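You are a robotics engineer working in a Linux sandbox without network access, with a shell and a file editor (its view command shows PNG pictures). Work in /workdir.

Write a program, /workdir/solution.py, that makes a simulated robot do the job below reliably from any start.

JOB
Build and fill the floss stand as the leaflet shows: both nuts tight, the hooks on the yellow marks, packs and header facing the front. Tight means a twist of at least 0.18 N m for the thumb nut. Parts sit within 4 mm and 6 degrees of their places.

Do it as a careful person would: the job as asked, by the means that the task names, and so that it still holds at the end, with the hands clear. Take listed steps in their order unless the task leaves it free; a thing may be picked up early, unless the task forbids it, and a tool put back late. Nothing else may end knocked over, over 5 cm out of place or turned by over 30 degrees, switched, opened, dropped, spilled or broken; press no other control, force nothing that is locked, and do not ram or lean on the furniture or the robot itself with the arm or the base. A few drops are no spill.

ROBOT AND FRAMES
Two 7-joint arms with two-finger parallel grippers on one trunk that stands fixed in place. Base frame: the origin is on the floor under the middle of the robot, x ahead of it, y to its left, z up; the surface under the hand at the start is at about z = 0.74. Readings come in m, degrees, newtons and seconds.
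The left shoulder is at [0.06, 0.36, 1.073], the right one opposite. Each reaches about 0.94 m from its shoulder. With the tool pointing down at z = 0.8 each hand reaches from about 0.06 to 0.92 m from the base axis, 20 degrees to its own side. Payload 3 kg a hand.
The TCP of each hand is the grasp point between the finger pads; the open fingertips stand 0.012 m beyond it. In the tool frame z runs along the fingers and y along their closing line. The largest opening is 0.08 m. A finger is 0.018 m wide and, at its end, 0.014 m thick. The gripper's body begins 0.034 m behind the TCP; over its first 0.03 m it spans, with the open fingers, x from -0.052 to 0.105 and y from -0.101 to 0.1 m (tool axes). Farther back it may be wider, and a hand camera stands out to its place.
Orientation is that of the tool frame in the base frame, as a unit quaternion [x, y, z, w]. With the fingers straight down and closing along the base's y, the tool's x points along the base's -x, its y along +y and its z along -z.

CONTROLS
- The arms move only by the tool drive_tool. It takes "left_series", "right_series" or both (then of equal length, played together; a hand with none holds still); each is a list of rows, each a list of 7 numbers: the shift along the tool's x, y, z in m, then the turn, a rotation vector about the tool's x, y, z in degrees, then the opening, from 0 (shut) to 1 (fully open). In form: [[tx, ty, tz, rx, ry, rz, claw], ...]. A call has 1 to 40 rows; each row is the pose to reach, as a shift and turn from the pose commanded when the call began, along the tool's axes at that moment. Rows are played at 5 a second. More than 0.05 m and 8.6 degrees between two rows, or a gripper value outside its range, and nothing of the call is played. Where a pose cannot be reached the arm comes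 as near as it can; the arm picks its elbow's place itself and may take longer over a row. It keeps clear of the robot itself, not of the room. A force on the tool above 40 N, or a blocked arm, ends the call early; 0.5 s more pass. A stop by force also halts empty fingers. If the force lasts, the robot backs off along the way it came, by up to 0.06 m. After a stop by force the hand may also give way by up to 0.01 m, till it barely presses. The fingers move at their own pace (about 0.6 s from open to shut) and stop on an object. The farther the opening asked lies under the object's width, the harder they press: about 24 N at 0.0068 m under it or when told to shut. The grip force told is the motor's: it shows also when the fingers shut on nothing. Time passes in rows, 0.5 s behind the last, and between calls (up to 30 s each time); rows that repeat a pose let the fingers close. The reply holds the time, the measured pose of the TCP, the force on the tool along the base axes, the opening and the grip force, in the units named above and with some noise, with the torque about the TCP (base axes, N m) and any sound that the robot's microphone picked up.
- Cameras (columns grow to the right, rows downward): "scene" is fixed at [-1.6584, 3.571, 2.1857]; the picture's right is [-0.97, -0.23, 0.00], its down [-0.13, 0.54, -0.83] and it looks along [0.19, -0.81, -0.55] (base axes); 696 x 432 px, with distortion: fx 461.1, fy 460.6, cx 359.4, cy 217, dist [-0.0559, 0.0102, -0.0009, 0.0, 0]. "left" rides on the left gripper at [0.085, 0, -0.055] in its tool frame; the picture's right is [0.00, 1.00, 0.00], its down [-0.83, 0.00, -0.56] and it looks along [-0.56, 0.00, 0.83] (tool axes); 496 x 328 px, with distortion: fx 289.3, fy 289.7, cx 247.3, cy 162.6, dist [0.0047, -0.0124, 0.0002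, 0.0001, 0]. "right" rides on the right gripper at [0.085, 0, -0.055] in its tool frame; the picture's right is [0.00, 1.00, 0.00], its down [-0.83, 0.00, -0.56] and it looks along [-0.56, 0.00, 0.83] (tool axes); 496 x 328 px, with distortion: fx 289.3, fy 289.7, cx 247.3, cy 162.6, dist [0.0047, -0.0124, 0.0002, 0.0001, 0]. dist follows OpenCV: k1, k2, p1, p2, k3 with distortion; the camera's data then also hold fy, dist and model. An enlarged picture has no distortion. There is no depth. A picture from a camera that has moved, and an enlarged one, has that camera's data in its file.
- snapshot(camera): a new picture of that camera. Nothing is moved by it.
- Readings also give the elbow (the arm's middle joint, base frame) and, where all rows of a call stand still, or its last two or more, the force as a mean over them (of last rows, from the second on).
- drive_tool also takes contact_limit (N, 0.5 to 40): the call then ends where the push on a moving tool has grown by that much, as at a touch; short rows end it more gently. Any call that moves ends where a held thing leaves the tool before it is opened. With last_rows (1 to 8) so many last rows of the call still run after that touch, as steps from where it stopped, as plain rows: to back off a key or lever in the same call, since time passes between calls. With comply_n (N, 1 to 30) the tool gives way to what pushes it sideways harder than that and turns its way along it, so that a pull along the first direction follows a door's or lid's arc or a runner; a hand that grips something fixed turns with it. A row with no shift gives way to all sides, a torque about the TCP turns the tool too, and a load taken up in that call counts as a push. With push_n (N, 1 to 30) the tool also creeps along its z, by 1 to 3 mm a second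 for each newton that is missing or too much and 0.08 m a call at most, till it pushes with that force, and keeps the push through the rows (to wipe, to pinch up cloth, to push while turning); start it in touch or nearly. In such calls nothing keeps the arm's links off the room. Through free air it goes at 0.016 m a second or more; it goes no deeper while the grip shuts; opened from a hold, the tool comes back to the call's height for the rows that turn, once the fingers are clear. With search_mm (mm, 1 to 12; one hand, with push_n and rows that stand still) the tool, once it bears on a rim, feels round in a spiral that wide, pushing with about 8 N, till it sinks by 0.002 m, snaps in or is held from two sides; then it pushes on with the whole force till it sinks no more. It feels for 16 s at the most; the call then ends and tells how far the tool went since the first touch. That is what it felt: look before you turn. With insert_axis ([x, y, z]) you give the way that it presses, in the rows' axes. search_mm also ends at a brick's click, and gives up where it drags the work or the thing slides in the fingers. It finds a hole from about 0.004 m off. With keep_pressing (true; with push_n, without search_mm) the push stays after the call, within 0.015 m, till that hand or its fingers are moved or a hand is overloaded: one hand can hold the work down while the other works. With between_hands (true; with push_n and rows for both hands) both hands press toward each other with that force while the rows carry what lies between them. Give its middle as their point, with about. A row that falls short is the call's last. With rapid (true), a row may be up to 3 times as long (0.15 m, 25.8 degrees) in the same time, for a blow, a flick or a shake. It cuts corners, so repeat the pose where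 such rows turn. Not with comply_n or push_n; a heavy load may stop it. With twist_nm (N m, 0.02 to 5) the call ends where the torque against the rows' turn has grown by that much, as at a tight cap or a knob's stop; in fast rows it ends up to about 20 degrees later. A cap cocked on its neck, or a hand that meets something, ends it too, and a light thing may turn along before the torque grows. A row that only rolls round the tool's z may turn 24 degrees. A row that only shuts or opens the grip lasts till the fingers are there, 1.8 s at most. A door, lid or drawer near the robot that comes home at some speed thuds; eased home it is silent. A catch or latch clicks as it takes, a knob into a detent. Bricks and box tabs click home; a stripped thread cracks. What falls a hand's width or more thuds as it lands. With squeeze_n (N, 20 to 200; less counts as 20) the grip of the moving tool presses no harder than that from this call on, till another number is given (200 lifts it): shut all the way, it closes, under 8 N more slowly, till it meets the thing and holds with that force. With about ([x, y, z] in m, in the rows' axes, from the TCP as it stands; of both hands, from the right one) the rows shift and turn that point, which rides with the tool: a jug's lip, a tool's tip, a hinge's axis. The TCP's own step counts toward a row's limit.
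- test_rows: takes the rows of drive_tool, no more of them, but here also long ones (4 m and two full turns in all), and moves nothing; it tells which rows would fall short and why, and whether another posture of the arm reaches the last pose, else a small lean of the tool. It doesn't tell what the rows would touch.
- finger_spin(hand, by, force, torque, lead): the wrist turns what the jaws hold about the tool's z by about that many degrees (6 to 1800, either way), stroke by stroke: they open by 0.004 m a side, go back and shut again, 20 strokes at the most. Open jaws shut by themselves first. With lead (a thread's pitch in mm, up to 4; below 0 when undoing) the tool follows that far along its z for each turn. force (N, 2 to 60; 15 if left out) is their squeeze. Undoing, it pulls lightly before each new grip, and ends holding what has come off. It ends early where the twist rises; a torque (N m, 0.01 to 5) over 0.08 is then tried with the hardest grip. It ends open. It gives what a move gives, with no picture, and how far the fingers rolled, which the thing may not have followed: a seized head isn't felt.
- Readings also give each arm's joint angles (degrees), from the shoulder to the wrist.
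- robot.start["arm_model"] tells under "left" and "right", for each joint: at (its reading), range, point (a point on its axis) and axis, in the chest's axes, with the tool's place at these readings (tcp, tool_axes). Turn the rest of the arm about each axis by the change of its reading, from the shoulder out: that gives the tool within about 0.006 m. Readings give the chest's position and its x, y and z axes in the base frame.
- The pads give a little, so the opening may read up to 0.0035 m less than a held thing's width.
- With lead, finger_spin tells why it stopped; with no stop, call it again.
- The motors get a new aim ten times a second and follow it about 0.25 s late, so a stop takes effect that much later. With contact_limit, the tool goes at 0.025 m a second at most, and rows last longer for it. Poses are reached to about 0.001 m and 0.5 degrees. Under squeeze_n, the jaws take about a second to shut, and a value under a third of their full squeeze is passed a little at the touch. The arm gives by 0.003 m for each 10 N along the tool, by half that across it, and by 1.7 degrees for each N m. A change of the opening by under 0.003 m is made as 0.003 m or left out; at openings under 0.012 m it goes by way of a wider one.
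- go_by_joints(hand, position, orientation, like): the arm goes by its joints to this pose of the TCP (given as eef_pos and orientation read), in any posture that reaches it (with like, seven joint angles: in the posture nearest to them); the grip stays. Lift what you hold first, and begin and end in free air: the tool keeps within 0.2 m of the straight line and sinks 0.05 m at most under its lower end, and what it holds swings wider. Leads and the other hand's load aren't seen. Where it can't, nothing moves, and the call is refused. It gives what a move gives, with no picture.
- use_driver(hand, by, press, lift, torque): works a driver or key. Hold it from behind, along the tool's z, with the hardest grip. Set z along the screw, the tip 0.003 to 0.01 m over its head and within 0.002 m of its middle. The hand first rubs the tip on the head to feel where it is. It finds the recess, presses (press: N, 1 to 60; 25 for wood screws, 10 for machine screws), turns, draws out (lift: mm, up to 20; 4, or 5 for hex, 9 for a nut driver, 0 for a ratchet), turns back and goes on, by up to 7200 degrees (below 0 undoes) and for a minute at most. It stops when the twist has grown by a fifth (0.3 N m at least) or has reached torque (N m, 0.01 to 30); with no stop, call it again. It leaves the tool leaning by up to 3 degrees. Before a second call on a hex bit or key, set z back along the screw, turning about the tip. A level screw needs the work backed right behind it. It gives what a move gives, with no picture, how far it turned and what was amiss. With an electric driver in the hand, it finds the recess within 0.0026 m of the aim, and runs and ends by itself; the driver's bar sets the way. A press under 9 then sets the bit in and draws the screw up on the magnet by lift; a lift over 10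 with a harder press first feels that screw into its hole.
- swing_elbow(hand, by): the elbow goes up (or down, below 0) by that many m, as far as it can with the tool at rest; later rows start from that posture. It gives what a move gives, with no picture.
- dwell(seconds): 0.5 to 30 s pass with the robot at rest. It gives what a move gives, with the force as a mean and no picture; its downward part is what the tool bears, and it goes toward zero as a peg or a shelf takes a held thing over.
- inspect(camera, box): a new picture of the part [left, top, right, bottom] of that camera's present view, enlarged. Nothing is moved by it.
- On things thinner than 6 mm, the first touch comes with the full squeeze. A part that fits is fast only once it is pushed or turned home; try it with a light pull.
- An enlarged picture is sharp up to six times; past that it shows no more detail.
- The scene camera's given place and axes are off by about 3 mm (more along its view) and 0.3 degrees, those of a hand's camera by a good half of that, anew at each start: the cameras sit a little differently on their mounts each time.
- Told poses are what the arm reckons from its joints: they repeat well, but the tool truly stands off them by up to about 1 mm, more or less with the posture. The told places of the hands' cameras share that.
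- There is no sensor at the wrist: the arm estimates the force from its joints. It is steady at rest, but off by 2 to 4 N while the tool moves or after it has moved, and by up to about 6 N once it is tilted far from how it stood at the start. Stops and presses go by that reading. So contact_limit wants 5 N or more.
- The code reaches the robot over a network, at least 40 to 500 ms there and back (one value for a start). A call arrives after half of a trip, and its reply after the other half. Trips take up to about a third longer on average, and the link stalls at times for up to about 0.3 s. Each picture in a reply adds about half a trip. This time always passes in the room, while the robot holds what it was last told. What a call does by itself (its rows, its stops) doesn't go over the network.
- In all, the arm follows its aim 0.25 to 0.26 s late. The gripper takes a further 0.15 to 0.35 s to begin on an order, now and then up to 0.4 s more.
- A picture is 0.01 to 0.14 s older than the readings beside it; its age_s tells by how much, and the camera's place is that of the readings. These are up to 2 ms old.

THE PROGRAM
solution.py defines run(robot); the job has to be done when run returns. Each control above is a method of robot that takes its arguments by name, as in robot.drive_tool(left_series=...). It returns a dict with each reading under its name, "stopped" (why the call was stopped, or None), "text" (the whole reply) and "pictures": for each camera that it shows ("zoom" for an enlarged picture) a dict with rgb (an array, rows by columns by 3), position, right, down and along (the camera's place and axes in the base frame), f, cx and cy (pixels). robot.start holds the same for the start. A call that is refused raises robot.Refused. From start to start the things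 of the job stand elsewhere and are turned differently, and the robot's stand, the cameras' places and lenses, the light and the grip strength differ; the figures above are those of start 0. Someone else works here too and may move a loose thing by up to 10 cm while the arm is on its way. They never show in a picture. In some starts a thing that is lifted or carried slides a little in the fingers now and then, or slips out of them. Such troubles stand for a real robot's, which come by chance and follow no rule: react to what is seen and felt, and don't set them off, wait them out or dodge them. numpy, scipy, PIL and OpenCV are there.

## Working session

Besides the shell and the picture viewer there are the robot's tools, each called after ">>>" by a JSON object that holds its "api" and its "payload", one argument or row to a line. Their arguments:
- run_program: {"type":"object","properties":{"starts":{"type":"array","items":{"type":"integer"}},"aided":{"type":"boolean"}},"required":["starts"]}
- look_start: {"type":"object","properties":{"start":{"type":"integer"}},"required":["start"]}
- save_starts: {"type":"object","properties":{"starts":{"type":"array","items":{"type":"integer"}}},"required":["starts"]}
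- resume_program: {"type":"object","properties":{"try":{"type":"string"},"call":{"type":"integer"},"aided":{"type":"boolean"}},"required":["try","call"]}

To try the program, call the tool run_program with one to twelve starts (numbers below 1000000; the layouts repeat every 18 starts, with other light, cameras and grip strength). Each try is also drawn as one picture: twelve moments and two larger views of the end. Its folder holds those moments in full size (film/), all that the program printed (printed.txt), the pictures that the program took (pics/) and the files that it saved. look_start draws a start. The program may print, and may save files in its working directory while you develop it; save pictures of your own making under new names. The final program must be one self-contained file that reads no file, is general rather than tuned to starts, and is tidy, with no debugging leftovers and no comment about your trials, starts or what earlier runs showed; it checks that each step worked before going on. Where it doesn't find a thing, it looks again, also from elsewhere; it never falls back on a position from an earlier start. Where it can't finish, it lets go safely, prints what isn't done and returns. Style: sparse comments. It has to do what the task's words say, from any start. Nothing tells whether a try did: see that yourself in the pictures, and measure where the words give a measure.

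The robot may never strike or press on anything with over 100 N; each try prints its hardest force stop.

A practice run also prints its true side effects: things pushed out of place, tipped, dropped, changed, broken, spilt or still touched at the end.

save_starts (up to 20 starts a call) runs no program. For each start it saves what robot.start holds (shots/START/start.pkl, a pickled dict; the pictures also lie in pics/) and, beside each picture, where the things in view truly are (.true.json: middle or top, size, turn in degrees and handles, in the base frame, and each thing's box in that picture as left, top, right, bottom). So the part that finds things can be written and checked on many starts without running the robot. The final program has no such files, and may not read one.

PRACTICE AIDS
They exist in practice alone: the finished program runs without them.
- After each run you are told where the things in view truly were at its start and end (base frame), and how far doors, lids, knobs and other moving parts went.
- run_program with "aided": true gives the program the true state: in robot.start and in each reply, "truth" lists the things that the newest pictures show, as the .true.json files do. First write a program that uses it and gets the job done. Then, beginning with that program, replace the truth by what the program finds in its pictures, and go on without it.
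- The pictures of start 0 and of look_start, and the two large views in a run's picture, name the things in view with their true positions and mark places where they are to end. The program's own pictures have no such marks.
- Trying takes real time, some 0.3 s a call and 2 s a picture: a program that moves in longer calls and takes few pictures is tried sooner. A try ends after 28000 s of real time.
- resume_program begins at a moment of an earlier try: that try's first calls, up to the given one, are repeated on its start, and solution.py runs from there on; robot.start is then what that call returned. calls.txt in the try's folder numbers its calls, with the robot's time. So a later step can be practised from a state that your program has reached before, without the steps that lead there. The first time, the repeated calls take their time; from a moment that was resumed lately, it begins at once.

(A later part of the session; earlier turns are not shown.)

```bash
cd /workdir && sed -n 1,420p job.py
```

```text
YAWS = np.arange(-48, 49, 4)
FLAT = (4, 4, 0, 0, 0, 3)
MIDDLE, FAR_RIGHT = np.array([0.6, 0, TABLE_Z]), np.array([0.68, -0.62, TABLE_Z])
NUT_TORQUE = 0.3
ATTEMPTS = 24
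AWKWARD = 10.5  # the cost of a hold from which on a part is slid to a better place first
Hold = namedtuple("Hold", "cost hand grasp")
Relay = namedtuple("Relay", "grasp T")


class Seat:
    """Where a part goes: its way in on the frame, and the spots (things with points) that it is lined up with."""

    def __init__(self, frame, way, spots, field, force, press=4, sag=0, threaded=False):
        self.frame, self.local, self.spots, self.field = frame, np.array(way), spots, field
        self.force, self.press, self.sag, self.threaded = force, press, sag, threaded

    @property
    def way(self):
        return self.frame.T @ self.local

    @property
    def goal(self):
        return self.way[-1] @ turn("y", -self.sag)

    def miss(self, part, T):
        """How far (mm at its middle, degrees) a pose of the part is from its place."""
        middle = pose(part.shape.ball[0])
        return min((apart(T @ twin @ middle, self.goal @ middle) for twin in part.kind.twins), key=sum)

    def way_out(self, part):
        """Poses that free the part where it is caught on the way in, else none."""
        way = self.way
        for k in range(len(way) - 1, 0, -1):
            points = np.linspace(way[k, :3, 3], way[k - 1, :3, 3], 30)[:-3]
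            point = min(points, key=lambda point: np.linalg.norm(point - part.at()))
            if np.linalg.norm(point - part.at()) < 6 * MM and part.T[:3, 2] @ way[k, :3, 2] > 0.96:
                return [pose(T[:3, 3] - point) @ part.T for T in way[k - 1::-1]]
        return []


def cheapest(holds):
    return min(holds, key=lambda hold: hold.cost, default=Hold(np.inf, None, None))


def near(T, poses):
    return any((apart(T, other) < (10, 12)).all() for other in poses)


def span(part):
    """The width (mm) of a picture that shows the whole part."""
    return 3.4 * part.shape.ball[1] / MM


class Sight:
    """What is known of the things on the table, and the looks that keep it true."""

    def __init__(self, robot):
        self.table, self.things = Thing("table", TABLE, pose((0.52, 0, TABLE_Z))), []
        self.hands = self.left, self.right = [Hand(robot, side, self.table, self.things) for side in ("left", "right")]
        self.left.other, self.right.other = self.right, self.left

    def add(self, thing):
        self.things.append(thing)
        return thing

    def around(self, *things):
        return [(t.shape, t.T) for t in self.things if t not in things]

    def nearer(self, point):
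        return self.left if point[1] > 0 else self.right

    def spot(self, hand, outlook, wanted):
        """Poses of upright things, each given by name, shape, ranges of x and y, turns and number."""
        found = {}
        for x, y, z in ((0, 0, 0), (0, 70, 30), (0, -70, 30), (70, 0, 0), (-60, 0, 0)):
            hand.visit(shift(x, y, z) @ outlook)
            view = hand.photo()
            for name, shape, xs, ys, yaws, count in wanted:
                if name not in found:
                    fits = [fit(shape, T, [view], FLAT) for score, T in search(shape, view, TABLE_Z, xs, ys, yaws, count) if score > 0.2]
                    if sum(quality > 0.4 for _, quality in fits) == count:
                        found[name] = [T for T, _ in fits]
            missing = [name for name, *_ in wanted if name not in found]
            if not missing:
                return [T for name, *_ in wanted for T in found[name]]
        raise Trouble("not found: " + ", ".join(missing))

    def survey(self):
        left, right = self.hands
        outlooks = [pose((0.555, 0.28 * hand.sign, 1.135)) @ aim() for hand in self.hands]
        for hand, outlook in zip(self.hands, outlooks):
            hand.open(FULL_OPENING)
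            hand.travel(outlook)
            hand.calibrate()
        block, rail, *nuts = self.spot(left, outlooks[0], [
            ("post block", POST_BLOCK, (.7, 1.02), (0, .42), YAWS, 1),
            ("hook holder", HOOK_HOLDER, (.52, .85), (.15, .47), YAWS, 1),
            ("nuts", NUT, (.55, 1.05), (.1, .56), [0], 2)])
        rack, slot = self.spot(right, outlooks[1], [
            ("pack holder", PACK_HOLDER, (.52, .86), (-.47, -.17), YAWS, 1),
            ("header", Shape().add(HEADER_HOLDER).add(HEADER, HEADER_SLOT), (.66, 1.02), (-.47, -.07), YAWS, 1)])
        self.posts = self.fill(Thing("post block", POST_BLOCK, block), [POST_KIND] * 2, POST_SLOTS)
        self.hooks = self.fill(Thing("hook holder", HOOK_HOLDER, rail), [HOOK_KIND] * 3, HOOK_SLOTS)
        self.header, = self.fill(Part(HEADER_HOLDER_KIND, slot), [HEADER_KIND], [HEADER_SLOT])
        self.nuts = [self.add(Part(NUT_KIND, T)) for T in sorted(nuts, key=lambda T: np.linalg.norm(T[:3, 3] - left.shoulder))]
        with suppress(Trouble):
            self.add(Thing("leaflet", LEAFLET, *self.spot(right, outlooks[1], [("leaflet", LEAFLET, (.8, 1.1), (-.25, .25), YAWS / 2, 1)])))
        rack = Part(PACK_HOLDER_KIND, rack)
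        view, = right.views(rack.at(z=60), 340, heading(rack.T), 18, 0.3)
        slots = max(permutations(PACK_SLOTS), key=lambda slots: sum(
            view.tint(kind.shape, rack.T @ slot) for kind, slot in zip(PACK_KINDS, slots)))
        self.packs = self.fill(rack, PACK_KINDS, slots)
        base, bar = self.spot(right, pose((0.52, -0.03, 1.12)) @ aim(0, -5), [
            ("base", BASE, (.66, .87), (-.1, .1), YAWS / 2, 1),
            ("bar", BAR, (.5, .72), (-.22, .2), YAWS / 2, 1)])
        self.base, self.bar = self.add(Thing("base", BASE, base)), self.add(Part(BAR_KIND, bar))
        self.refine(self.table, [right.photo()], (12, 0, 0, 0, 0, 1))

    def fill(self, holder, kinds, slots):
        self.add(holder)
        return [self.add(Part(kind, holder.T @ slot, holder)) for kind, slot in zip(kinds, slots)]

    def refine(self, thing, views, sigma, frame=None, least=0.5):
        T, quality = fit(thing.shape, thing.T, views, sigma, frame, self.around(thing))
        if quality >= least:
            thing.T = T
        return quality >= least

    def track(self, hand, thing):
        """Finds a holder or the base anew, as it may have been moved."""
        x, y, _ = thing.at()
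        for yaw, pitch in ((0, 0), (-25, 15), (25, 15)):
            view, = hand.views(thing.middle(), None, hand.bearing(thing.at()) + yaw, pitch, 0.42)
            for _, T in search(thing.shape, view, TABLE_Z, both(0.13, x), both(0.13, y), heading(thing.T) + YAWS / 2, 3):
                T, quality = fit(thing.shape, T, [view], FLAT)
                if quality > 0.6 and view.tint(thing.shape, T) > 0.4:
                    thing.T = T
                    return
        raise Trouble(f"the {thing.name} is not to be found")

    def glance(self, part):
        """Tells whether the part is still about where it was seen, and measures it anew."""
        hand, holder, point = self.nearer(part.middle()), part.holder, part.middle()
        if not holder or part.parent is not holder:
            return self.refine(part, hand.views(point, span(part) + 80, hand.bearing(point), 0, 0.26), FLAT, pose(point))
        for _ in range(2):
            views = hand.views(part.middle(), 330, heading(holder.T), 18, 0.28)
            if self.refine(holder, views, FLAT):
                return self.refine(part, views, (1, 2.5, .5, .6, 1.2, 1.5), least=0.4)
            self.track(hand, holder)
        return False

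    def rank(self, part, poses, views, homes):
        """The poses fitted to the pictures, with their scores, the best first. Only at its homes may a part be in something."""
        shape, others, ranked = part.shape, self.around(), []
        for T in poses:
            T, quality = fit(shape, T, views, (4, 4, 5, 8, 8, 5), pose(apply(T, shape.ball[0])), others)
            depth = -min(clearance(shape, [T], others)[0], apply(T, shape.dots)[:, 2].min() - TABLE_Z)
            gap = 0 if near(T, homes) else max(depth, fall(shape, T, others, TABLE_Z))
            ranked.append((np.sqrt(quality * likeness(shape, T, views, others)) / (1 + (gap / (10 * MM)) ** 4), T))
        return sorted(ranked, key=lambda item: -item[0])

    def stereo(self, point, field, yaw, pitch, distance):
        hand = self.nearer(point)
        views = hand.views(point, field, hand.bearing(point) + yaw, pitch, distance, both(260 * distance))
        for view in views:
            view.ignore([*self.around(), (TABLE, self.table.T)])
        return views

    def sightings(self, part, homes):
        """Poses at which the part seems to lie, with their scores, from looks in ever wider circles."""
        shape, last = part.shape, part.middle()
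        grid = np.array([*product(range(-160, 161, 5), range(-160, 161, 5), (1, 14, 28))]) * MM
        ring = [(0.16 * np.cos(a), 0.16 * np.sin(a), 0, -10) for a in np.radians([180, 90, -90, 0, 135, -135, 45, -45])]
        for x, y, yaw, pitch in ((0, 0, 0, -10), (0, 0, 45, 10), (0, 0, -45, 10), *ring):
            point = np.r_[np.clip(last[:2] + (x, y), (0.58, -0.5), (0.9, 0.5)), TABLE_Z]
            with suppress(Trouble):
                views = self.stereo(point + 0.03 * UP, 500, yaw, pitch, 0.38)
                poses = hunt(shape, [shape.laid(R, point) for R in part.kind.lies], views, grid, 20) + homes
                ranked = sorted(self.rank(part, poses, views, homes), key=lambda item: -item[0] * 0.85 ** part.missed(item[1]))
                poses = [T for score, T in ranked if score > 0.25]
                for _ in range(2):
                    if poses:
                        middle = apply(poses[0], shape.ball[0])
                        alike = [np.linalg.norm(apply(T, shape.ball[0]) - middle) < shape.ball[1] for T in poses]
                        views = self.stereo(middle, span(part) + 30, yaw, pitch + 10, 0.27)
                        yield self.rank(part, [*compress(poses, alike)][:8], views, homes)[0]
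                        poses = [T for T, close in zip(poses, alike) if not close]

    def seek(self, part, seat):
        """Finds a part that fell or was moved, however it lies."""
        if part in self.things:
            self.things.remove(part)
        homes = [*seat.way[1:], *(part.holder.T @ part.slot @ T for T in part.kind.perches if part.holder)]
        best, T = 0, None
        for score, guess in self.sightings(part, homes):
            worth = score if score > 0.68 else score * 0.85 ** part.missed(guess)
            if score > 0.45 and worth > best:
                best, T = worth, guess
                if best > (0.68 if part.kind.card else 0.45):
                    break
        part.vain_searches = part.vain_searches + 1 if T is None else 0
        if T is None:
            raise Trouble(f"the {part.name} is not to be found")
        if seat.threaded:
            T = T @ turn("z", np.degrees(np.arctan2(T[2, 1], T[2, 0])))
        height = apply(T, part.shape.dots)[:, 2].min() - TABLE_Z
        part.attach(None, pose(-height * UP) @ T if height < 4 * MM and not near(T, homes) else T)
        self.add(part)

    def register(self, view, point, part, target=None):
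        """Shifts the view's camera so that the stand, and most of all the target, appear where they are taken to be."""
        stand = Shape()
        for thing in self.things:
            if thing is not part and thing.root() is self.base:
                stand.add(thing.shape, thing.T)
        seen, quality = fit(stand, np.eye(4), [view], (3, 3, 3, .1, .1, .1), pose(point), [(part.shape, part.T)])
        view.T = inv(seen) @ view.T
        if target:
            seen, _ = fit(target.shape, target.T, [view], (.7, .7, .7, 0, 0, 0), pose(point), self.around(target), wide=False)
            view.T = target.T @ inv(seen) @ view.T
        return quality > 0.4

    def observe(self, hand, seat, whim):
        """Pictures of the held part at its seat from two sides; none if the stand is not in its place."""
        eye, part, views = hand.other, hand.held, []
        spots = [(target, target.at(*point)) for target, point in seat.spots]
        subjects = [(thing, thing.dots(point, seat.field * MM / 2)) for target, point in spots for thing in (target, part)]
        for vantage in eye.vantages(np.mean([point for _, point in spots], axis=0), subjects, whim):
            eye.visit(vantage)
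            for target, point in spots:
                views.append(eye.photo(point, seat.field))
                if not self.register(views[-1], point, part, target):
                    return []
        return views

    def locate(self, hand, views):
        """Measures how the held part sits in the fingers; tells whether it was seen."""
        part, sigma = hand.held, np.array([3, 2, 3, .3, 2.5, .3])
        fits = [(*fit(part.shape, raised(part.T, -slide), views, doubt * sigma, hand.T, self.around(part)), odds)
                for slide, doubt, odds in ((0, 1, 1), (0, 3, 0.9), (SLIDE / 2, 1.5, 0.9), (SLIDE, 1.5, 0.9))]
        T, quality, _ = max(fits, key=lambda item: item[1] * item[2])
        if quality > 0.38:
            part.T = T
        return quality > 0.38

    def check_print(self, part, views):
        poses = [part.T, *(part.T @ flip for flip in part.kind.flips)]
        tints = [np.mean([view.tint(part.shape, T, self.around(part)) for view in views]) for T in poses]
        if max(tints) > tints[0] + 0.15:
            part.T = poses[np.argmax(tints)]
            raise Trouble(f"the {part.name} is the wrong way round")

    def confirm(self, part, seat, eye=None):
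        """Tells whether the part sits in its place."""
        if seat.frame is self.table:
            return self.glance(part) and (seat.miss(part, part.T) < 10).all()
        point, field = apply(seat.goal, part.shape.ball[0]), span(part) + 70
        for yaw in (0, 30, -30):
            view, = [eye.photo(point, field)] if eye and not yaw else self.nearer(point).views(point, field, yaw, 30, 0.34)
            if self.register(view, point, part):
                frame = pose(point, view.T[:3, :3])
                T, quality = fit(part.shape, seat.goal, [view], (3, 3, 0.5, 2, 2, 2), frame, self.around(part))
                if quality > 0.4 and (seat.miss(part, T) < ((1.8, 20) if seat.threaded else (3.5, 5.5))).all():
                    part.attach(seat.frame, seat.goal)
                    return True
        return False


class Job(Sight):
    def __init__(self, robot):
        super().__init__(robot)
        self.robot, self.random, self.aside = robot, np.random.default_rng(0), []

    def steps(self):
        """The leaflet's steps: each part with its seat."""
        base, bar, posts, hooks = self.base, self.bar, self.posts, self.hooks
        steps = [(post, Seat(base, [shift(0, y, z) for z in (60, 8)], [(base, (0, y, 58))], 140, 10))
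                 for post, y in zip(posts, both(125))]
        steps += [(bar, Seat(base, [shift(z=189), shift(z=148)], [(post, (0, 0, 172)) for post in posts], 140, 10))]
        steps += [(nut, Seat(bar, [shift(0, y, z) for z in (41, 20)], [(post, (0, 0, 172))], 100, 5, -2, threaded=True))
                  for nut, post, y in zip(self.nuts, posts[::-1], (125, -125))]
        steps += [(hook, Seat(bar, [shift(0, y, 52), shift(0, y, 20)], [(bar, (-20, y, 35))], 170, 6, sag=DROOP))
                  for hook, y in zip(hooks, (-75, 0, 75))]
        hanging = turn("y", DROOP) @ shift(z=4) @ turn("y", -6.8) @ shift(z=-104)
        wire = [shift(*point) @ hanging for point in (WIRE_TIP - (13, 0, 0), WIRE_TIP, WIRE_BEND, (-44, 0, WIRE_Z), (-44, 0, WIRE_Z - 2))]
        steps += [(pack, Seat(hook, wire, [(hook, (-70, 0, -10))], 170, 5, 0))
                  for pack, hook in sorted(zip(self.packs, hooks[::-1]), key=lambda pair: abs(pair[0].at()[1]))]
        return steps + [(self.header, Seat(bar, [shift(z=49.5), shift(z=23.5)], [(bar, (0, 0, 45))], 220, 25))]

    def way_up(self, part, seat, lean=np.eye(4)):
        """The poses that get a gripped part clear of where it rests."""
        T = part.T @ lean
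        return seat.way_out(part) or [pose((T[:3, 2] if T[2, 2] > 0.94 else UP) * part.kind.lift * MM) @ T]

    def picks(self, part, seat, grasps):
        """All ways to get hold of the part."""
        if part.parent in self.hands:
            return [Hold(0, part.parent, Grasp(inv(part.local), part.parent.thickness))]
        ends = {id(g.lean): [self.way_up(part, seat, g.lean)[-1], part.T @ g.lean] for g in grasps}
        ways = np.array([ends[id(g.lean)] for g in grasps])
        whim = 2 * part.missed(part.T)
        return [Hold(cost + grasp.flaw + whim * self.random.random(), hand, grasp) for hand in self.hands
                for cost, grasp in zip(hand.effort(part, grasps, ways), grasps) if cost < np.inf]

    def seatings(self, hand, part, seat, grasps):
        """For each grasp and each of the part's twins, the cost of putting it in its seat."""
        grasps = [grasp._replace(T=twin @ grasp.T) for grasp in grasps for twin in part.kind.twins]
        costs = np.full(len(grasps), np.inf)
        fit_for = [k for k, g in enumerate(grasps) if not seat.threaded or g.T[2, 2] < -0.995 and g.T[2, 3] > 14.5 * MM]
        if fit_for:
            costs[fit_for] = hand.effort(part, [grasps[k] for k in fit_for], seat.way)
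        return costs.reshape(-1, len(part.kind.twins))

    def varied(self, holds, count):
        return sorted(holds, key=lambda hold: hold.cost + 4 * self.random.random())[:count]

    def plan(self, part, seat):
        """The hold to take the part by, and how the other hand takes it over if it has to."""
        for grasps in (part.kind.usual, part.kind.grasps):
            picks = self.picks(part, seat, grasps)
            cost, direct = self.best_pick(picks, 150, lambda hand, some: self.seatings(hand, part, seat, some).min(1))
            if cost < 12:
                return direct, None
            if picks and seat.threaded and part.T[2, 2] > 0.95:
                return cheapest(picks), None
        relay = self.relay(part, seat, picks, cost - 4)
        if relay or direct.hand:
            return relay or (direct, None)
        poses = self.places(part, part.kind.rests[0], 35 * MM, MIDDLE)[:12]
        _, turning = self.best_pick(picks, 60, lambda hand, some: [self.layings(hand, part, g, poses).min(initial=50) for g in some])
        return turning, None

    def best_pick(self, picks, count, sequel):
        """The pick that costs least together with its sequel, and that cost."""
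        options = [(np.inf, cheapest([]))]
        for hand in {hold.hand for hold in picks}:
            own = self.varied([hold for hold in picks if hold.hand is hand], count)
            options += [(hold.cost + cost, hold) for hold, cost in zip(own, sequel(hand, [hold.grasp for hold in own]))]
        return min(options, key=lambda option: option[0])

    def relay(self, part, seat, picks, most):
        """The best hold from which the other hand can take the part for its seat, and where they meet."""
        kind, pairs = part.kind, []
        for giver in {hold.hand for hold in picks}:
            orbits = kind.grasps[::len(kind.twins)]
            costs = self.seatings(giver.other, part, seat, orbits).min(1)
            seatings = self.varied([Hold(cost + g.flaw, giver.other, g) for cost, g in zip(costs, orbits) if cost < np.inf], 200 // len(kind.twins))
            seatings = [hold._replace(grasp=hold.grasp._replace(T=twin @ hold.grasp.T)) for hold in seatings for twin in kind.twins]
            for pick in self.varied([hold for hold in picks if hold.hand is giver], 25):
                fingers = hand_shape(round(pick.grasp.thickness), PLAY)
                for thickness in {hold.grasp.thickness for hold in seatings}:
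                    some = [hold for hold in seatings if hold.grasp.thickness == thickness]
                    tools = np.array([hold.grasp.T for hold in some])
                    gaps = np.min([clearance(hand_shape(round(thickness), PLAY), tools @ shift(z=-a), [(fingers, pick.grasp.T @ shift(z=-b))])
                                   for a, b in ((0, 0), (25, 0), (0, 25))], axis=0)
                    pairs += [(pick.cost + hold.cost + 6 * np.exp(-gap / (4 * MM)), pick, hold) for hold, gap in zip(some, gaps) if gap > 2 * MM]
        spots = self.random.uniform((0.45, -0.05, 0.98), (0.62, 0.05, 1.12), (1500, 3))
        meetings = np.array([*map(pose, spots, Rotation.random(len(spots), random_state=self.random).as_matrix())]) @ pose(-part.shape.ball[0])
        best = None
        for cost, pick, hold in sorted(pairs, key=lambda pair: pair[0])[:15]:
            good = np.ones(len(meetings), bool)
            for _, hand, grasp in (pick, hold):
                z = (meetings @ grasp.T)[:, :3, 2]
                good &= (z[:, 0] > -0.2) & (hand.sign * z[:, 1] < -0.2) & (z[:, 2] < 0.2)
            if good.any() and cost < most:
                poses = meetings[good][:60]
                costs = cost + sum(hand.effort(part, [grasp] * len(poses), poses[:, None]) for _, hand, grasp in (pick, hold))
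                eye = np.tile((hold.grasp.T @ shift(z=-50) @ MOUNT)[:3, 3], (len(part.shape.dots), 1))
                costs += 8 * hand_shape(round(pick.grasp.thickness)).hides(pick.grasp.T, part.shape.dots, eye).mean()
                if costs.min() < most:
                    most, best = costs.min(), (pick, Relay(hold.grasp, poses[costs.argmin()]))
        return best

    def reach(self, hand, part, grasp):
        """Brings the open fingers round the part, guided by the hand's own camera."""
        hand.thickness = grasp.thickness
        hand.open(grasp.thickness + PLAY + 2 * apart(grasp.lean @ grasp.T, grasp.T)[0])
        hand.visit(part.T @ grasp.lean @ grasp.T @ shift(z=-50))
        point = (part.T @ grasp.T)[:3, 3]
        point += unit(part.middle() - point) * min(np.linalg.norm(part.middle() - point), 20 * MM)
        sigma = (2.5, 2.5, 2.5, 1.5, 1.5, 1.5) if part.parent in self.hands else (2, 2, .4, .5, .5, 1.2)
        edge_on = part.kind.card and abs(part.T[2, 0]) > 0.9
        if not edge_on and not self.refine(part, [hand.photo(point, np.clip(span(part), 80, 190))], sigma, pose(point), 0.35):
            raise Trouble(f"the {part.name} is not where it was")
        goal = part.T @ grasp.lean @ grasp.T
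        hand.go(goal @ shift(z=-32))
        if hand.feel(goal, step=0.005, force=10):
            raise Trouble(f"the fingers met something at the {part.name}")
        hand.settle(goal)

    def grip(self, hand, part, grasp):
        self.reach(hand, part, grasp)
        hand.open(0)
        if not -2.5 < hand.width - grasp.thickness < 1.5:
            raise Trouble(f"the {part.name} was not gripped")
        part.attach(hand, hand.T @ inv(grasp.T))

    def take(self, hand, part, grasp, seat):
        hand.other.park()
        part.misses.append(part.middle())
        self.grip(hand, part, grasp)
        if hand.feel(*(T @ grasp.T for T in self.way_up(part, seat)), force=30, step=0.005):
            hand.release(part.T)
            raise Trouble(f"the {part.name} is stuck")
        part.misses.clear()
        if grasp.lean[0, 2]:
            # A leaning card may wedge in its slot and lift the holder. Upright, it lets go.
            upright = part.T @ inv(grasp.lean) @ shift(x=290 * grasp.lean[0, 2]) @ grasp.T
            if hand.leeway([upright])[0] > 4 * MM:
                hand.go(upright, step=0.004)

    def hand_over(self, giver, relay):
        part, taker = giver.held, giver.other
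        taker.park()
        giver.travel(relay.T @ inv(part.local))
        self.grip(taker, part, relay.grasp)
```

```bash
cd /workdir && sed -n 420,700p job.py
```

```text
        self.grip(taker, part, relay.grasp)
        giver.release()
        giver.park()

    def places(self, part, rest, margin, middle):
        """Free poses of the part on the table, the nearest to the middle first."""
        points = sorted((np.array([x, y, TABLE_Z]) for x in np.arange(0.58, 0.86, 0.02) for y in np.arange(-0.58, 0.59, 0.02)),
                        key=lambda point: np.linalg.norm(point - middle))
        turns = [turn("z", yaw) @ rest @ twin for twin in part.kind.twins[:4] for yaw in range(0, 360, 30)]
        poses = np.array([part.shape.laid(R, point) for point in points[:150:3] for R in turns])
        return poses[clearance(part.shape, poses, self.around(part)) > margin]

    def layings(self, hand, part, grasp, poses):
        """For each of the poses, the cost of putting the part down there."""
        return hand.effort(part, [grasp] * len(poses), np.stack([shift(z=15) @ poses, poses], 1)) if len(poses) else np.zeros(0)

    def landing(self, hand, part, grasp, middle):
        """A free place near the middle at which the hand can put the part down."""
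        for rest, margin in product([*part.kind.rests, np.eye(4)], (35 * MM, 10 * MM)):
            poses = self.places(part, rest, margin, middle)[:300]
            costs = self.layings(hand, part, grasp, poses) + 20 * np.linalg.norm(poses[:, :3, 3] - middle, axis=1)
            if costs.min(initial=np.inf) < 12:
                return poses[costs.argmin()]
        raise Trouble(f"there is no room to put the {part.name} down")

    def lay_down(self, hand, side=0.0):
        """Puts the held part on a free spot in the middle of the table, or toward one side."""
        part = hand.held
        goal = self.landing(hand, part, Grasp(inv(part.local), hand.thickness), MIDDLE + (0, 0.06 * side, 0))
        hand.other.park()
        hand.travel(raised(goal, 15) @ inv(part.local))
        hand.feel(raised(goal, -1.5) @ inv(part.local), force=6)
        hand.release(goal)

    def table_seat(self, T):
        return Seat(self.table, [inv(self.table.T) @ raised(T, z) for z in (15, 0)], [], 0, 8, 2)

    def slid_gaps(self, part, shifts, without=()):
        poses = np.array([*map(pose, shifts.reshape(-1, 3))]) @ raised(part.T, 4)
        return clearance(part.shape, poses, self.around(part, *without)).reshape(shifts.shape[:-1])

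    def remoteness(self, part, without=()):
        """How hard it is to slide the part to a good place, as a function of a shift, and the limits of such shifts.

        For a card a good place is over the table's edge, where its faces can be gripped; for other parts, the open table."""
        centre, edge = part.at(*part.kind.humps[0][0]), self.table.at()[0]
        front = centre[0] - apply(part.T, part.shape.dots)[:, 0].min()
        nearest = edge + (max(14 * MM, front - 30 * MM) if part.kind.card else front + 20 * MM)
        x, y = np.meshgrid(nearest + np.arange(45) * 0.01, np.arange(-60, 61) * 0.01, indexing="ij")
        room = self.slid_gaps(part, np.dstack([x - centre[0], y - centre[1], 0 * x]), without)
        toll = np.float32(1 + 30 * (room < 2 * MM) + 3 * np.exp(-room.clip(0) / 0.01) + 4 * (x > 0.86))
        good = (x == nearest) & (room > 0.015) if part.kind.card else (x < 0.68) & (room > 0.04)
        distance = np.where(good & (np.abs(y) < 0.58), 0, 1e4).astype(np.float32)
        for _ in range(200):
            distance = np.minimum(distance, cv2.erode(distance, cv2.getStructuringElement(cv2.MORPH_CROSS, (3, 3))) + toll)

        def lookup(shifts):
            nodes = np.rint((centre + shifts - (nearest, -0.6, 0)) / 0.01).astype(int)
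            return distance[nodes[..., 0].clip(0, 44), nodes[..., 1].clip(0, 120)]

        return lookup, np.array([(nearest, -0.6), (nearest + 0.44, 0.6)]) - centre[:2]

    def make_way(self, part):
        """Sets an empty holder aside if it boxes the fallen part in; tells whether it did."""
        holds = {}
        for holder in (self.packs[0].holder, self.header.holder):
            loaded = any(thing.parent is holder for thing in self.things)
            covered = clearance(holder.shape, [raised(holder.T, 15)], [(part.shape, part.T)])[0] < 0
            if holder not in (part, *dict(self.aside)) and not loaded and not covered:
                holds[holder] = cheapest(self.picks(holder, self.table_seat(holder.T), holder.kind.usual))
        movable = [holder for holder, hold in holds.items() if hold.cost < 9]
        choices = [some for count in range(len(movable) + 1) for some in combinations(movable, count)]
        for holder in min(choices, key=lambda some: self.remoteness(part, some)[0](0) + 70 * len(some))[:1]:
            goal = self.landing(holds[holder].hand, holder, holds[holder].grasp, FAR_RIGHT)
            self.aside.append((holder, self.table_seat(holder.T)))
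            self.install(holder, self.table_seat(goal))
            return True
        return False

    def put_back(self):
        while self.aside:
            self.install(*self.aside[-1])
            self.aside.pop()

    def rays(self, part):
        """Straight ways to slide a fallen part along, and how much nearer each station is to a good place."""
        remoteness, limits = self.remoteness(part)
        angles = np.radians(np.arange(0, 360, 15))
        shifts = np.c_[np.cos(angles), np.sin(angles), 0 * angles][:, None] * np.arange(22)[:, None] * 0.015
        shifts[:, 1:, :2] = np.clip(shifts[:, 1:, :2], *limits)
        room, left = self.slid_gaps(part, shifts), remoteness(shifts)
        return shifts, (left[0, 0] - left - 0.15 * np.arange(22)) * np.cumprod(room > min(room[0, 0], 3 * MM) - 1.5 * MM, axis=1)

    def slide(self, part):
        """Draws a fallen part toward a better place with the fingertips; tells whether there was a way."""
        shifts, gains = self.rays(part)
        tops = [part.at(*point) + UP * radius * MM for point, radius in part.kind.humps]
        tools = np.array([pose(top) @ aim(yaw, pitch) @ shift(-7 * np.sign(pitch), 0, -12)
                          for top in tops for pitch in (0, 20, -20, -35, -50) for yaw in range(0, 360, 30)])
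        flaws = 5 * (1 + tools[:, 2, 2]) + 40 * np.linalg.norm(tools[:, :3, 3] - tops[0], axis=1)
        fingers, options = hand_shape(DRAG_OPENING), []
        for hand in self.hands:
            starts = np.minimum(*(hand.leeway(poses, fingers, (part, hand.other)) for poses in (tools, shift(z=8) @ tools @ shift(z=-35))))
            usable = [k for k in np.argsort(flaws + 4 * self.random.random(len(tools))) if starts[k] > MM and tools[k, 2, 3] < TABLE_Z + 0.055]
            for k, ray in product(usable[:20], np.argsort(-gains.max(1))[:5]):
                count = gains[ray].argmax() + 1
                gaps = np.minimum.accumulate(hand.leeway([pose(s) @ tools[k] for s in shifts[ray, :count]], fingers, (part, hand.other)))
                options += [(gains[ray, n] - flaws[k] - 4 * np.exp(-gaps[n] / (4 * MM)), hand, tools[k], shifts[ray, 1:n + 1])
                            for n in range(count) if gaps[n] > MM and gains[ray, n] > 0]
        if options:
            _, hand, tool, way = max(options, key=lambda option: option[0])
            hand.other.park()
            part.misses.append(part.middle())
            hand.drag(tool, way)
            part.T = pose(way[-1]) @ part.T
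            self.things.remove(part)
        return bool(options)

    def line_up(self, hand, seat):
        """Carries the held part to the start of its way in; tells whether this hand can seat it."""
        part = hand.held
        costs = self.seatings(hand, part, seat, [Grasp(inv(part.local), hand.thickness)])[0]
        if costs.min() == np.inf:
            return False
        part.local = part.local @ inv(part.kind.twins[costs.argmin()])
        hand.other.park()
        for whim in np.minimum(0.2 * (part.setbacks + np.arange(4)), 0.7):
            start = seat.way[0] @ inv(part.local)
            if (apart(hand.T, start) > (15, 10)).any():
                hand.travel(raised(start, SLIDE - 5))
            hand.feel(start, force=10)
            if seat.frame is self.table:
                return True
            views = self.observe(hand, seat, whim)
            if not views:
                self.track(hand.other, self.base)
                hand.other.park()
            elif self.locate(hand, views):
                self.check_print(part, views)
                if seat.threaded:
                    part.T = pose(part.at()) @ turn("z", heading(part.T))
                miss = apart(part.T, seat.way[0])
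                hand.settle(seat.way[0] @ inv(part.local))
                if (miss < (6, 2.5)).all():
                    return True
        raise Trouble(f"the {part.name} could not be lined up")

    def insert(self, hand, seat):
        part = hand.held
        *way, goal = seat.way
        tools = [T @ inv(part.local) for T in (*way, raised(goal, -seat.press))]
        for depth in (3, 5.5, 8):
            hand.go(pose(unit(way[0][:3, 3] - seat.way[1, :3, 3]) * -depth * MM) @ tools[0], step=0.004)
        touched = hand.feel(*tools[1:], force=seat.force, step=0.002 if seat.threaded else 0.004)
        if touched and seat.threaded and apart(part.T, goal)[0] > 9:
            hand.grope(seat.force)
        if touched and apart(part.T, goal)[0] > (9 if seat.threaded else 4.5):
            hand.go(*(T @ inv(part.local) for T in self.way_up(part, seat)), step=0.005)
            raise Trouble(f"the {part.name} did not go in")
        if seat.threaded:
            self.tighten(hand, part, seat)
        else:
            hand.release(seat.goal)

    def tighten(self, hand, nut, seat):
        nut.attach(None, seat.goal)
        nut.tight = False
        for _ in range(5):
            stopped = hand.read(self.robot.finger_spin(hand=hand.side, by=1800, force=15, torque=NUT_TORQUE, lead=1.0))
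            if stopped:
                nut.tight = "rose to the torque" in stopped
                break
        hand.opening = hand.width
        hand.go(raised(hand.T, 40))

    def advance(self, part, seat, lost):
        """Takes the part one stage toward its seat; tells whether it is in place."""
        if part.parent not in self.hands:
            if lost or part not in self.things or not self.glance(part):
                self.seek(part, seat)
            if seat.threaded and seat.way_out(part):
                _, hand, grasp = cheapest(self.picks(part, seat, part.kind.usual[:len(part.kind.twins)]))
                hand.other.park()
                self.reach(hand, part, grasp)
                self.tighten(hand, part, seat)
                return part.tight and self.confirm(part, seat)
            if (seat.miss(part, part.T) < (8, 8)).all() and self.confirm(part, seat):
                return True
        (cost, hand, grasp), relay = self.plan(part, seat)
        if not part.parent and cost > AWKWARD - 3 * part.missed(part.T) and (self.make_way(part) or self.slide(part)):
            return False
        if not hand:
            part.misses.append(part.middle())
            raise Trouble(f"the {part.name} cannot be reached")
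        if not hand.held:
            self.take(hand, part, grasp, seat)
        if relay:
            self.hand_over(hand, relay)
            hand = hand.other
        if not self.line_up(hand, seat):
            self.lay_down(hand, np.sign(seat.goal[1, 3]))
            return False
        self.insert(hand, seat)
        if seat.threaded and not part.tight or not self.confirm(part, seat, hand.other):
            raise Trouble(f"the {part.name} does not sit right")
        return True

    def install(self, part, seat, lost=False):
        for _ in range(ATTEMPTS):
            try:
                if self.advance(part, seat, lost):
                    return
                lost = False
            except (Trouble, self.robot.Refused) as trouble:
                print(f"Trying again: {trouble}")
                lost = not part.holder or part.parent is not part.holder
                part.setbacks += 1
                self.free_hands()
                if part.vain_searches > 2:
                    break
        raise Trouble(f"the {part.name} could not be put in place")

    def free_hands(self):
        for hand in self.hands:
            with suppress(Trouble, self.robot.Refused):
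                if not hand.held:
                    hand.withdraw()

    def finish(self):
        for hand in self.hands:
            with suppress(Trouble, self.robot.Refused):
                if hand.held:
                    self.lay_down(hand)
        with suppress(Trouble):
            self.put_back()
        for hand in self.hands:
            with suppress(Trouble, self.robot.Refused):
                hand.park()


def run(robot):
    job, left = Job(robot), ["the whole job"]
    try:
        job.survey()
        steps = job.steps()
        left = [part.name for part, _ in steps]
        for part, seat in steps:
            job.install(part, seat)
            left.remove(part.name)
            job.put_back()
        for part, seat in steps:
            if part.kind.card and not job.confirm(part, seat):
                left.append(part.name)
                job.install(part, seat, lost=True)
                left.remove(part.name)
    except (Trouble, robot.Refused) as trouble:
        print(f"Stopped: {trouble}")
    job.finish()
    left += [f"putting the {holder.name} back" for holder, _ in job.aside]
    print("Not done: " + ", ".join(left) if left else "The stand is built and filled.")
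```

```bash
cd /workdir && cat arm.py
```

```text
UP = np.array([0.0, 0.0, 1.0])
MOUNT = shift(85, 0, -55) @ turn("y", -np.degrees(np.arctan2(85, 125))) @ turn("z", 90)
FULL_OPENING, DRAG_OPENING = 80, 8
SLIDE = 20  # how far (mm) a part may slide in the fingers and still be held
UPPER_ARM, LOWER_ARM, WRIST_OFFSET, HAND_LENGTH, REACH = 0.3266, 0.3928, 0.088, 0.207, 0.7175


class Trouble(Exception):
    pass


class Thing:
    """Something in the room. It moves with its parent: a holder, the stand or a hand."""

    def __init__(self, name, shape, T, parent=None):
        self.name, self.shape, self.parent = name, shape, parent
        self.T = T

    @property
    def T(self):
        return self.parent.T @ self.local if self.parent else self.local

    @T.setter
    def T(self, T):
        self.local = inv(self.parent.T) @ T if self.parent else T

    def attach(self, parent, T):
        self.parent = parent
        self.T = T

    def root(self):
        return self.parent.root() if isinstance(self.parent, Thing) else self

    def at(self, x=0.0, y=0.0, z=0.0):
        return (self.T @ shift(x, y, z))[:3, 3]

    def middle(self):
        return apply(self.T, self.shape.ball[0])

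    def dots(self, point, radius):
        dots = apply(self.T, self.shape.dots)
        distances = np.linalg.norm(dots - point, axis=1)
        return dots[distances < max(radius, distances.min() + 15 * MM)]


class Part(Thing):
    def __init__(self, kind, T, holder=None):
        super().__init__(kind.name, kind.shape, T, holder)
        self.kind, self.holder, self.slot = kind, holder, self.local
        self.tight, self.misses, self.setbacks, self.vain_searches = False, [], 0, 0

    def missed(self, T):
        """How often the fingers have failed to get it at about this pose."""
        return sum(np.linalg.norm(apply(T, self.shape.ball[0]) - point) < 25 * MM for point in self.misses)


def camera_pose(picture):
    axes = np.array([picture[k] for k in ("right", "down", "along")]).T
    return pose(picture["position"], Rotation.from_matrix(axes).as_matrix())


def forearm_pose(wrist, link, hinge):
    up = unit(cross(-link, hinge))
    up *= np.copysign(1, up[2])
    return pose(wrist, np.c_[-link, cross(link, up), up])


class Hand:
    def __init__(self, robot, side, table, things):
        self.robot, self.side, self.table, self.things = robot, side, table, things
        self.sign = 1 if side == "left" else -1
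        self.shoulder = np.array([0.06, 0.36 * self.sign, 1.073])
        self.other, self.thickness, self.random = None, 0, np.random.default_rng(0)
        self.read(robot.start)
        self.opening = self.width
        self.mount = MOUNT
        self.offset = pose((self.T @ MOUNT)[:3, 3] - robot.start["pictures"][side]["position"])

    @property
    def held(self):
        return next((thing for thing in self.things if thing.parent is self), None)

    def read(self, reply):
        self.T = pose(reply[self.side + "_eef_pos"], Rotation.from_quat(reply[self.side + "_orientation"]).as_matrix())
        self.aimed = self.T
        self.width = reply[self.side + "_width"] / MM
        self.joints = np.array(reply[self.side + "_joint angles"])
        flange = self.T @ turn("z", self.sign * self.joints[6])
        wrist = apply(flange, (WRIST_OFFSET, 0, -HAND_LENGTH))
        self.forearm = forearm_pose(wrist, unit(wrist - reply[self.side + "_elbow"]), flange[:3, 1])
        return reply["stopped"] or ""

    def bearing(self, point):
        return np.degrees(np.arctan2(point[1] - self.shoulder[1], point[0] - self.shoulder[0]))

    def posture(self, T):
        """With the elbow up: the joint angles, the wrist's distance from the shoulder and the forearm's pose."""
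        z = T[:3, 2]
        hub = T[:3, 3] - HAND_LENGTH * z - self.shoulder
        out = unit(hub - hub @ z * z)
        for _ in range(5):
            wrist = hub - WRIST_OFFSET * out
            length = np.linalg.norm(wrist)
            slope = np.arccos(wrist[2] / length)
            upper, lower = (np.arccos(max(-1, min(1, (a * a + length ** 2 - b * b) / (2 * a * length))))
                            for a, b in ((UPPER_ARM, LOWER_ARM), (LOWER_ARM, UPPER_ARM)))
            ahead = unit(wrist * [1, 1, 0])
            link, axis = (ahead * np.sin(a) + UP * np.cos(a) for a in (slope + lower, slope + lower + 0.211))
            across = axis - axis @ z * z
            out = unit(out + unit(across) * np.copysign(min(1, 4 * np.linalg.norm(across)), across @ out))
        hinge = cross(out, z)
        joints = np.r_[np.degrees([-self.sign * np.arctan2(ahead[1], ahead[0]), slope - upper - 0.255, 0, upper + lower + 0.466]),
                       angle(cross(UP, ahead), hinge, -self.sign * axis), angle(axis, z, hinge),
                       wrapped(angle(out, -T[:3, 0], -self.sign * z), -45)]
        return joints, length, forearm_pose(self.shoulder + wrist, link, hinge)

    def strain(self, T):
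        """Below 1 where the pose is in reach, and the lower the easier for the arm."""
        joints, length, _ = self.posture(T)
        shares = np.abs(joints[3:] - [0, 0, 72, -45]) / [165, 150, 97, 150]
        return max(*shares, (30 - joints[1]) / 50, 1 + 8 * (length - REACH + 0.003)) - 0.002 * (1 - shares[3])

    def body(self):
        return [(hand_shape(round(self.width)), self.T), (FOREARM, self.forearm)]

    def room(self, poses, shape=None, skipped=()):
        """For each pose, how far the arm and its load are from everything else. The load may have slid down."""
        poses, part = np.asarray(poses), self.held
        around = [(TRUNK, np.eye(4)), *((t.shape, t.T) for t in (self.table, *self.things) if t not in (part, *skipped))]
        if self.other not in skipped:
            around += self.other.body()
        gaps = [clearance(shape or hand_shape(round(self.width)), poses, around),
                clearance(FOREARM, [self.posture(T)[2] for T in poses], around)]
        if part and part not in skipped:
            gaps += [clearance(part.shape, poses @ part.local, around),
                     clearance(part.shape, raised(poses @ part.local, -SLIDE), around).clip(0) + 7 * MM]
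        return np.min(gaps, axis=0)

    def leeway(self, poses, shape=None, skipped=()):
        """Like room, but -1 where a pose is out of reach or meets the table."""
        poses, shape = np.reshape(poses, (-1, 4, 4)), shape or hand_shape(round(self.width))
        x, z = ((inv(self.table.T) @ poses)[:, ::2] @ np.c_[shape.dots, np.ones(len(shape.dots))].T).swapaxes(0, 1)
        good = ((x < -1.2 * MM) | (z > 1.2 * MM)).all(1)
        good[good] = [self.strain(T) < 1 for T in poses[good]]
        gaps = np.full(len(poses), -1.0)
        if good.any():
            gaps[good] = self.room(poses[good], shape, skipped)
        return gaps

    def effort(self, part, grasps, ways):
        """For each grasp, a cost of holding the part along its way and coming or going at the way's end."""
        tools = ways @ np.array([grasp.T for grasp in grasps])[:, None]
        thickness = np.array([round(grasp.thickness) for grasp in grasps])
        stages = [(tools[:, -1] @ shift(z=-back), PLAY) for back in (0, 25, 50)] + [(T, 0) for T in tools.swapaxes(0, 1)[:-1]]
        gaps, costs = np.ones(len(tools)), np.full(len(tools), np.inf)
        for (poses, play), width in product(stages, set(thickness)):
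            some = (gaps > -2 * MM) & (thickness == width)
            gaps[some] = np.minimum(gaps[some], self.leeway(poses[some], hand_shape(width, play), (part, self.other)))
        for k in np.flatnonzero(gaps > -2 * MM):
            costs[k] = 6 * np.exp(-gaps[k] / (4 * MM)) + 3 * max(map(self.strain, tools[k])) ** 4
        return costs

    def turns(self, A, B, shares):
        """The tool's turns at shares of the way from A to B, with the joints turning evenly."""
        first, last = (self.posture(T)[0] for T in (A, B))
        j = (first + np.outer([0, 1, *shares], last - first)).T
        R = (Rotation.from_euler("ZY", np.c_[-self.sign * j[0], j[1] + j[3]], degrees=True)
             * Rotation.from_euler("ZYZ", np.c_[-self.sign * j[4], j[5], -self.sign * j[6]], degrees=True))
        errors = (R[:2].inv() * Rotation.from_matrix([A[:3, :3], B[:3, :3]])).as_rotvec()
        return R[2:] * Rotation.from_rotvec(np.c_[1 - shares, shares] @ errors)

    def glide(self, goals, step):
        """Poses on straight lines through the goals."""
        poses = []
        for A, B in zip([self.aimed, *goals], goals):
            distance, sweep = apart(A, B)
            by_joints = sweep > 5 and np.abs(self.posture(A)[0] - self.posture(B)[0]).max() > 25
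            if by_joints:
                R = self.turns(A, B, np.linspace(0, 1, 31))
                sweep = 30 * np.degrees((R[:-1].inv() * R[1:]).magnitude().max())
            shares = np.linspace(0, 1, 1 + int(np.ceil(max(distance * MM / step, sweep / 7) - 1e-6)))[1:]
            if len(shares):
                R = self.turns(A, B, shares) if by_joints else Slerp([0, 1], Rotation.from_matrix([A[:3, :3], B[:3, :3]]))(shares)
                poses += map(pose, A[:3, 3] + np.outer(shares, B[:3, 3] - A[:3, 3]), R.as_matrix())
        return poses or [self.aimed]

    def play(self, poses, **options):
        """Drives through the poses and tells whether a touch ended the move."""
        for first in range(0, len(poses), 24):
            some = poses[first:first + 24]
            moves = [untwist(inv(self.aimed) @ T) for T in some]
            rows = [np.r_[d[:3], np.degrees(d[3:]), min(self.opening / FULL_OPENING, 1)].tolist() for d in moves]
            stopped = self.read(self.robot.drive_tool(**{self.side + "_series": rows}, **options))
            part = self.held
            if part and ("left the tool" in stopped or self.width < self.thickness - 3):
                self.lose()
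                raise Trouble(f"the {part.name} slipped out of the fingers")
            if "as much as was asked" in stopped:
                return True
            short = "push_n" not in options and (apart(self.T, some[-1]) > (12, 3)).any()
            if stopped and "left the tool" not in stopped or short:
                raise Trouble(f"the {self.side} hand was held up ({stopped or 'it fell short'})")
            # The joints stick a little, so only part of the miss is taken as an error of the aim.
            self.aimed = some[-1] @ twist(0.4 * untwist(inv(some[-1]) @ self.T))
        return False

    def lose(self):
        part = self.held
        part.attach(None, part.T)
        self.things.remove(part)

    def go(self, *goals, step=0.02, **options):
        return self.play(self.glide(goals, step), **options)

    def feel(self, *goals, force=8, step=0.004):
        """Moves till a touch and tells whether there was one. The force reading drifts, so a light touch has to recur."""
        poses, last = self.glide(goals, step), None
        while self.play(poses, contact_limit=force):
            if force > 6 or last is not None and apart(self.T, last)[0] < 2:
                return True
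            last = self.T
            poses = poses[np.argmin([apart(last, T).sum() for T in poses]) + 1:] or poses[-1:]
        return False

    def drag(self, tool, shifts):
        """Puts the fingertips on a thing at the tool's pose and draws it through the shifts."""
        self.open(DRAG_OPENING)
        self.visit(raised(tool, 8) @ shift(z=-35))
        if not self.feel(raised(tool, 8), raised(tool, -9), force=5, step=0.003):
            raise Trouble(f"the {self.side} hand's fingertips felt nothing")
        self.play([pose(offset) @ self.T for offset in [(0, 0, 0), *shifts]],
                  push_n=7, insert_axis=(-self.T[2, :3]).tolist(), contact_limit=18)
        self.aimed = self.T
        self.go(raised(self.T, 8), raised(self.T, 8) @ shift(z=-35), step=0.008)

    def grope(self, force):
        """Pushes along the tool and feels round in a small spiral till the held part sinks."""
        self.read(self.robot.drive_tool(**{self.side + "_series": [[0] * 7]}, push_n=force, search_mm=3))

    def settle(self, goal):
        for _ in range(3):
            if (apart(self.T, goal) > (0.45, 0.35)).any():
                self.go(goal, step=0.004)

    def open(self, width):
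        if abs(width - self.opening) > 1:
            self.opening = width
            self.play([self.aimed])

    def release(self, T=None):
        """Opens and backs off; a part that this hand held is left at T."""
        if self.held:
            self.held.attach(None, T)
        self.aimed = self.T
        self.open(self.thickness + PLAY)
        self.go(self.aimed @ shift(z=-50), step=0.012)

    def toll(self, way):
        """The length of a way. It counts for more where the load would fall far, or near the table's edge."""
        stations = np.array([self.T, *way])
        cost = sum(apart(A, B).sum() for A, B in zip(stations, way)) * MM
        if self.held:
            points = (inv(self.table.T) @ stations @ self.held.local @ pose(self.held.shape.ball[0]))[:, :3, 3]
            x, _, z = np.linspace(points[:-1], points[1:], 8).T
            cost += np.linalg.norm(np.diff(points, axis=0), axis=1) @ (15 * z + 8 * np.exp(-x.clip(0) / 0.06)).mean(1)
        return cost

    def route(self, goal):
        """Stations on a way to the goal that stays in reach and keeps clear of everything."""
        ends = np.array([self.T, goal])
        end_gaps = self.room(ends)
        most_strain = max(1.025, self.strain(self.T) + 0.01)
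        ways = []
        for back, rise, pull in product((0, 0.07), (0, 0.03, 0.06, 0.1, 0.15, 0.2, 0.26, 0.33), (0, 0.06, 0.15)):
            level = ends[:, 2, 3].min() + rise
            a, b = ends @ pose((0, 0, -back))
            vias = [pose(np.r_[pull * unit(self.shoulder - T[:3, 3])[:2], max(level - T[2, 3], 0)]) @ T for T in (a, b)]
            ways += [[a, *middle, b, goal] for middle in (vias, vias[:1], vias[1:])]
        for spread in np.linspace(0.02, 0.08, 200 if self.held else 30):
            offsets = self.random.normal((-0.3, 0, 0), 1, (2, 3)) * spread
            offsets[0, 2] = abs(offsets[0, 2])
            ways.append([*(pose(offset) @ T for offset, T in zip(offsets, ends)), goal])
        best, least = None, np.inf
        for toll, way in sorted(zip(map(self.toll, ways), ways), key=lambda item: item[0]):
            if toll > least - 0.05:
                break
            poses = np.array(self.glide(way, 0.015))
            # Near its ends the way cannot be roomier than they are.
            near = (end_gaps - 0.002 + 0.2 * np.linalg.norm(poses[:, None, :3, 3] - ends[:, :3, 3], axis=2)).min(1)
            gap, cost = 1.0, toll
            for k in range(min(4, len(poses))):
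                if cost < least:
                    gaps = self.room(poses[k::4])
                    gap = gaps[gaps < near[k::4]].min(initial=gap) if max(map(self.strain, poses[k::4])) < most_strain else 0
                    cost = toll + 5 * np.exp(-gap / 0.0055) if gap > 0.004 else np.inf
            if cost < least:
                best, least = way, cost
        if best is None:
            raise Trouble(f"the {self.side} hand has no free way")
        return best

    def travel(self, goal):
        if (apart(self.T, goal) > (2, 1)).any():
            self.play(self.glide(self.route(goal), 0.025 if self.held else 0.04))

    def straighten(self, most):
        """Brings the elbow back up where it has wandered off to the side; tells how far a joint was off."""
        like = self.posture(self.T)[0]
        drift = np.abs(self.joints - like).max()
        if not self.held and 15 < drift < most:
            with suppress(self.robot.Refused):
                self.read(self.robot.go_by_joints(hand=self.side, position=self.T[:3, 3].tolist(), like=like.tolist(),
                                                  orientation=Rotation.from_matrix(self.T[:3, :3]).as_quat().tolist()))
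        return drift

    def visit(self, goal):
        """Travels to the goal with the elbow up; a large change of posture is made away from the work."""
        self.travel(goal)
        if self.straighten(70) >= 70 and abs(self.joints[2]) > 60:
            self.park()
            self.travel(goal)

    def withdraw(self):
        """Frees the empty fingers after a mishap."""
        self.aimed = self.T
        if self.opening < self.thickness or self.room([self.T])[0] < 15 * MM:
            self.open(max(self.opening, self.thickness + PLAY))
            for T in (self.T @ shift(z=-50), raised(self.T, 50)):
                if self.leeway([T])[0] > 0:
                    return self.feel(T, force=15, step=0.005)

    def park(self):
        self.travel(pose((0.68, 0.46 * self.sign, 1.1)) @ aim())
        self.straighten(360)

    def vantage(self, point, yaw, pitch, distance):
        """The tool's pose that has the point in the middle of its camera's picture."""
        return pose(point) @ aim(yaw, pitch) @ pose(R=MOUNT[:3, :3]) @ pose((0, 0, -distance)) @ inv(MOUNT)

    def views(self, point, field, yaw, pitch, distance, sides=(0,)):
        """Pictures of the point from about that direction, the camera so many mm to the side for each."""
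        self.other.park()
        poses = np.array([[self.vantage(point, yaw + a, pitch + b, distance + c) @ shift(y=side) for side in sides]
                          for c, b, a in product((0, 0.05, 0.1, 0.2), (0, -10, 10, 25), (0, -12, 12, -25, 25))])
        gaps = self.leeway(poses).reshape(len(poses), -1).min(1)
        if gaps.max() < 5 * MM:
            raise Trouble(f"the {self.side} hand finds no place to look from")
        views = []
        for T in sorted(poses[np.argmax(np.minimum(gaps, 20 * MM))], key=lambda T: apart(self.T, T)[0]):
            self.visit(T)
            views.append(self.photo(point, field))
        return views

    def vantages(self, point, subjects, whim):
        """Two poses that show the most of the subjects (things, each with points on it) from different sides."""
        poses = np.array([self.vantage(point, self.bearing(point) + yaw, pitch, distance)
                          for distance, pitch, yaw in product((0.35, 0.4, 0.47), (20, 30, 40), range(-90, 91, 15))])
        poses = poses[self.leeway(poses) > 20 * MM]
        if not len(poses):
            raise Trouble(f"the {self.side} hand finds no place to look from")
        eyes = (poses @ MOUNT)[:, :3, 3]
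        worth = np.linalg.norm(eyes - point, axis=1) ** -0.5 * (1 - 0.3 * np.array([*map(self.strain, poses)]) ** 4)
        worth *= self.random.uniform(1 - whim, 1, len(worth))
        for subject, dots in subjects:
            dots = dots[thinned(len(dots), 40)]
            P, origins = np.tile(dots, (len(eyes), 1)), np.repeat(eyes, len(dots), axis=0)
            covers = [(t.shape, t.T) for t in self.things if t is not subject] + self.other.body()
            hidden = np.any([shape.hides(T, P, origins) for shape, T in covers], axis=0)
            worth *= 1.02 - hidden.reshape(len(eyes), -1).mean(1)
        rays = unit(eyes - point)
        spread = np.linalg.norm(np.cross(rays[:, None], rays), axis=2).clip(0.05, 0.8)
        pair = np.unravel_index(np.argmax(np.outer(worth, worth) * spread), spread.shape)
        return sorted(poses[list(pair)], key=lambda T: apart(self.T, T).sum())

    def zoom(self, box):
        picture = self.robot.inspect(camera=self.side, box=[int(round(b)) for b in box])["pictures"]["zoom"]
        tool = self.offset @ camera_pose(picture) @ inv(MOUNT)
        return View(picture, tool @ self.mount, [self.body()[0], self.other.body()[0]])

    def photo(self, point=None, field=None):
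        """A picture of a field so many mm wide around the point, or of the whole view."""
        size = np.array([496, 324])
        if field is None:
            return self.zoom([0, 0, *size])
        q = apply(inv(self.T @ self.mount), point)
        half = size / 2 * np.clip(field * MM / q[2] * 289 / size[0], 1 / 6, 1)
        middle = np.clip(q[:2] / q[2] * 289 + size / 2, half, size - half)
        return self.zoom([*(middle - half), *(middle + half)])

    def calibrate(self):
        """Finds how the camera sits on its mount from the open fingers in its picture."""
        views = [self.zoom(box) for box in ((70, 225, 190, 328), (310, 225, 430, 328))]
        for view in views:
            view.T, view.blockers = MOUNT, []
        T, quality = fit(pad_shape(self.width), np.eye(4), views, (1.3, 1.3, 3, 0.15, 0.15, 0.15), frame=MOUNT)
        if quality > 0.5:
            self.mount = inv(T) @ MOUNT
```

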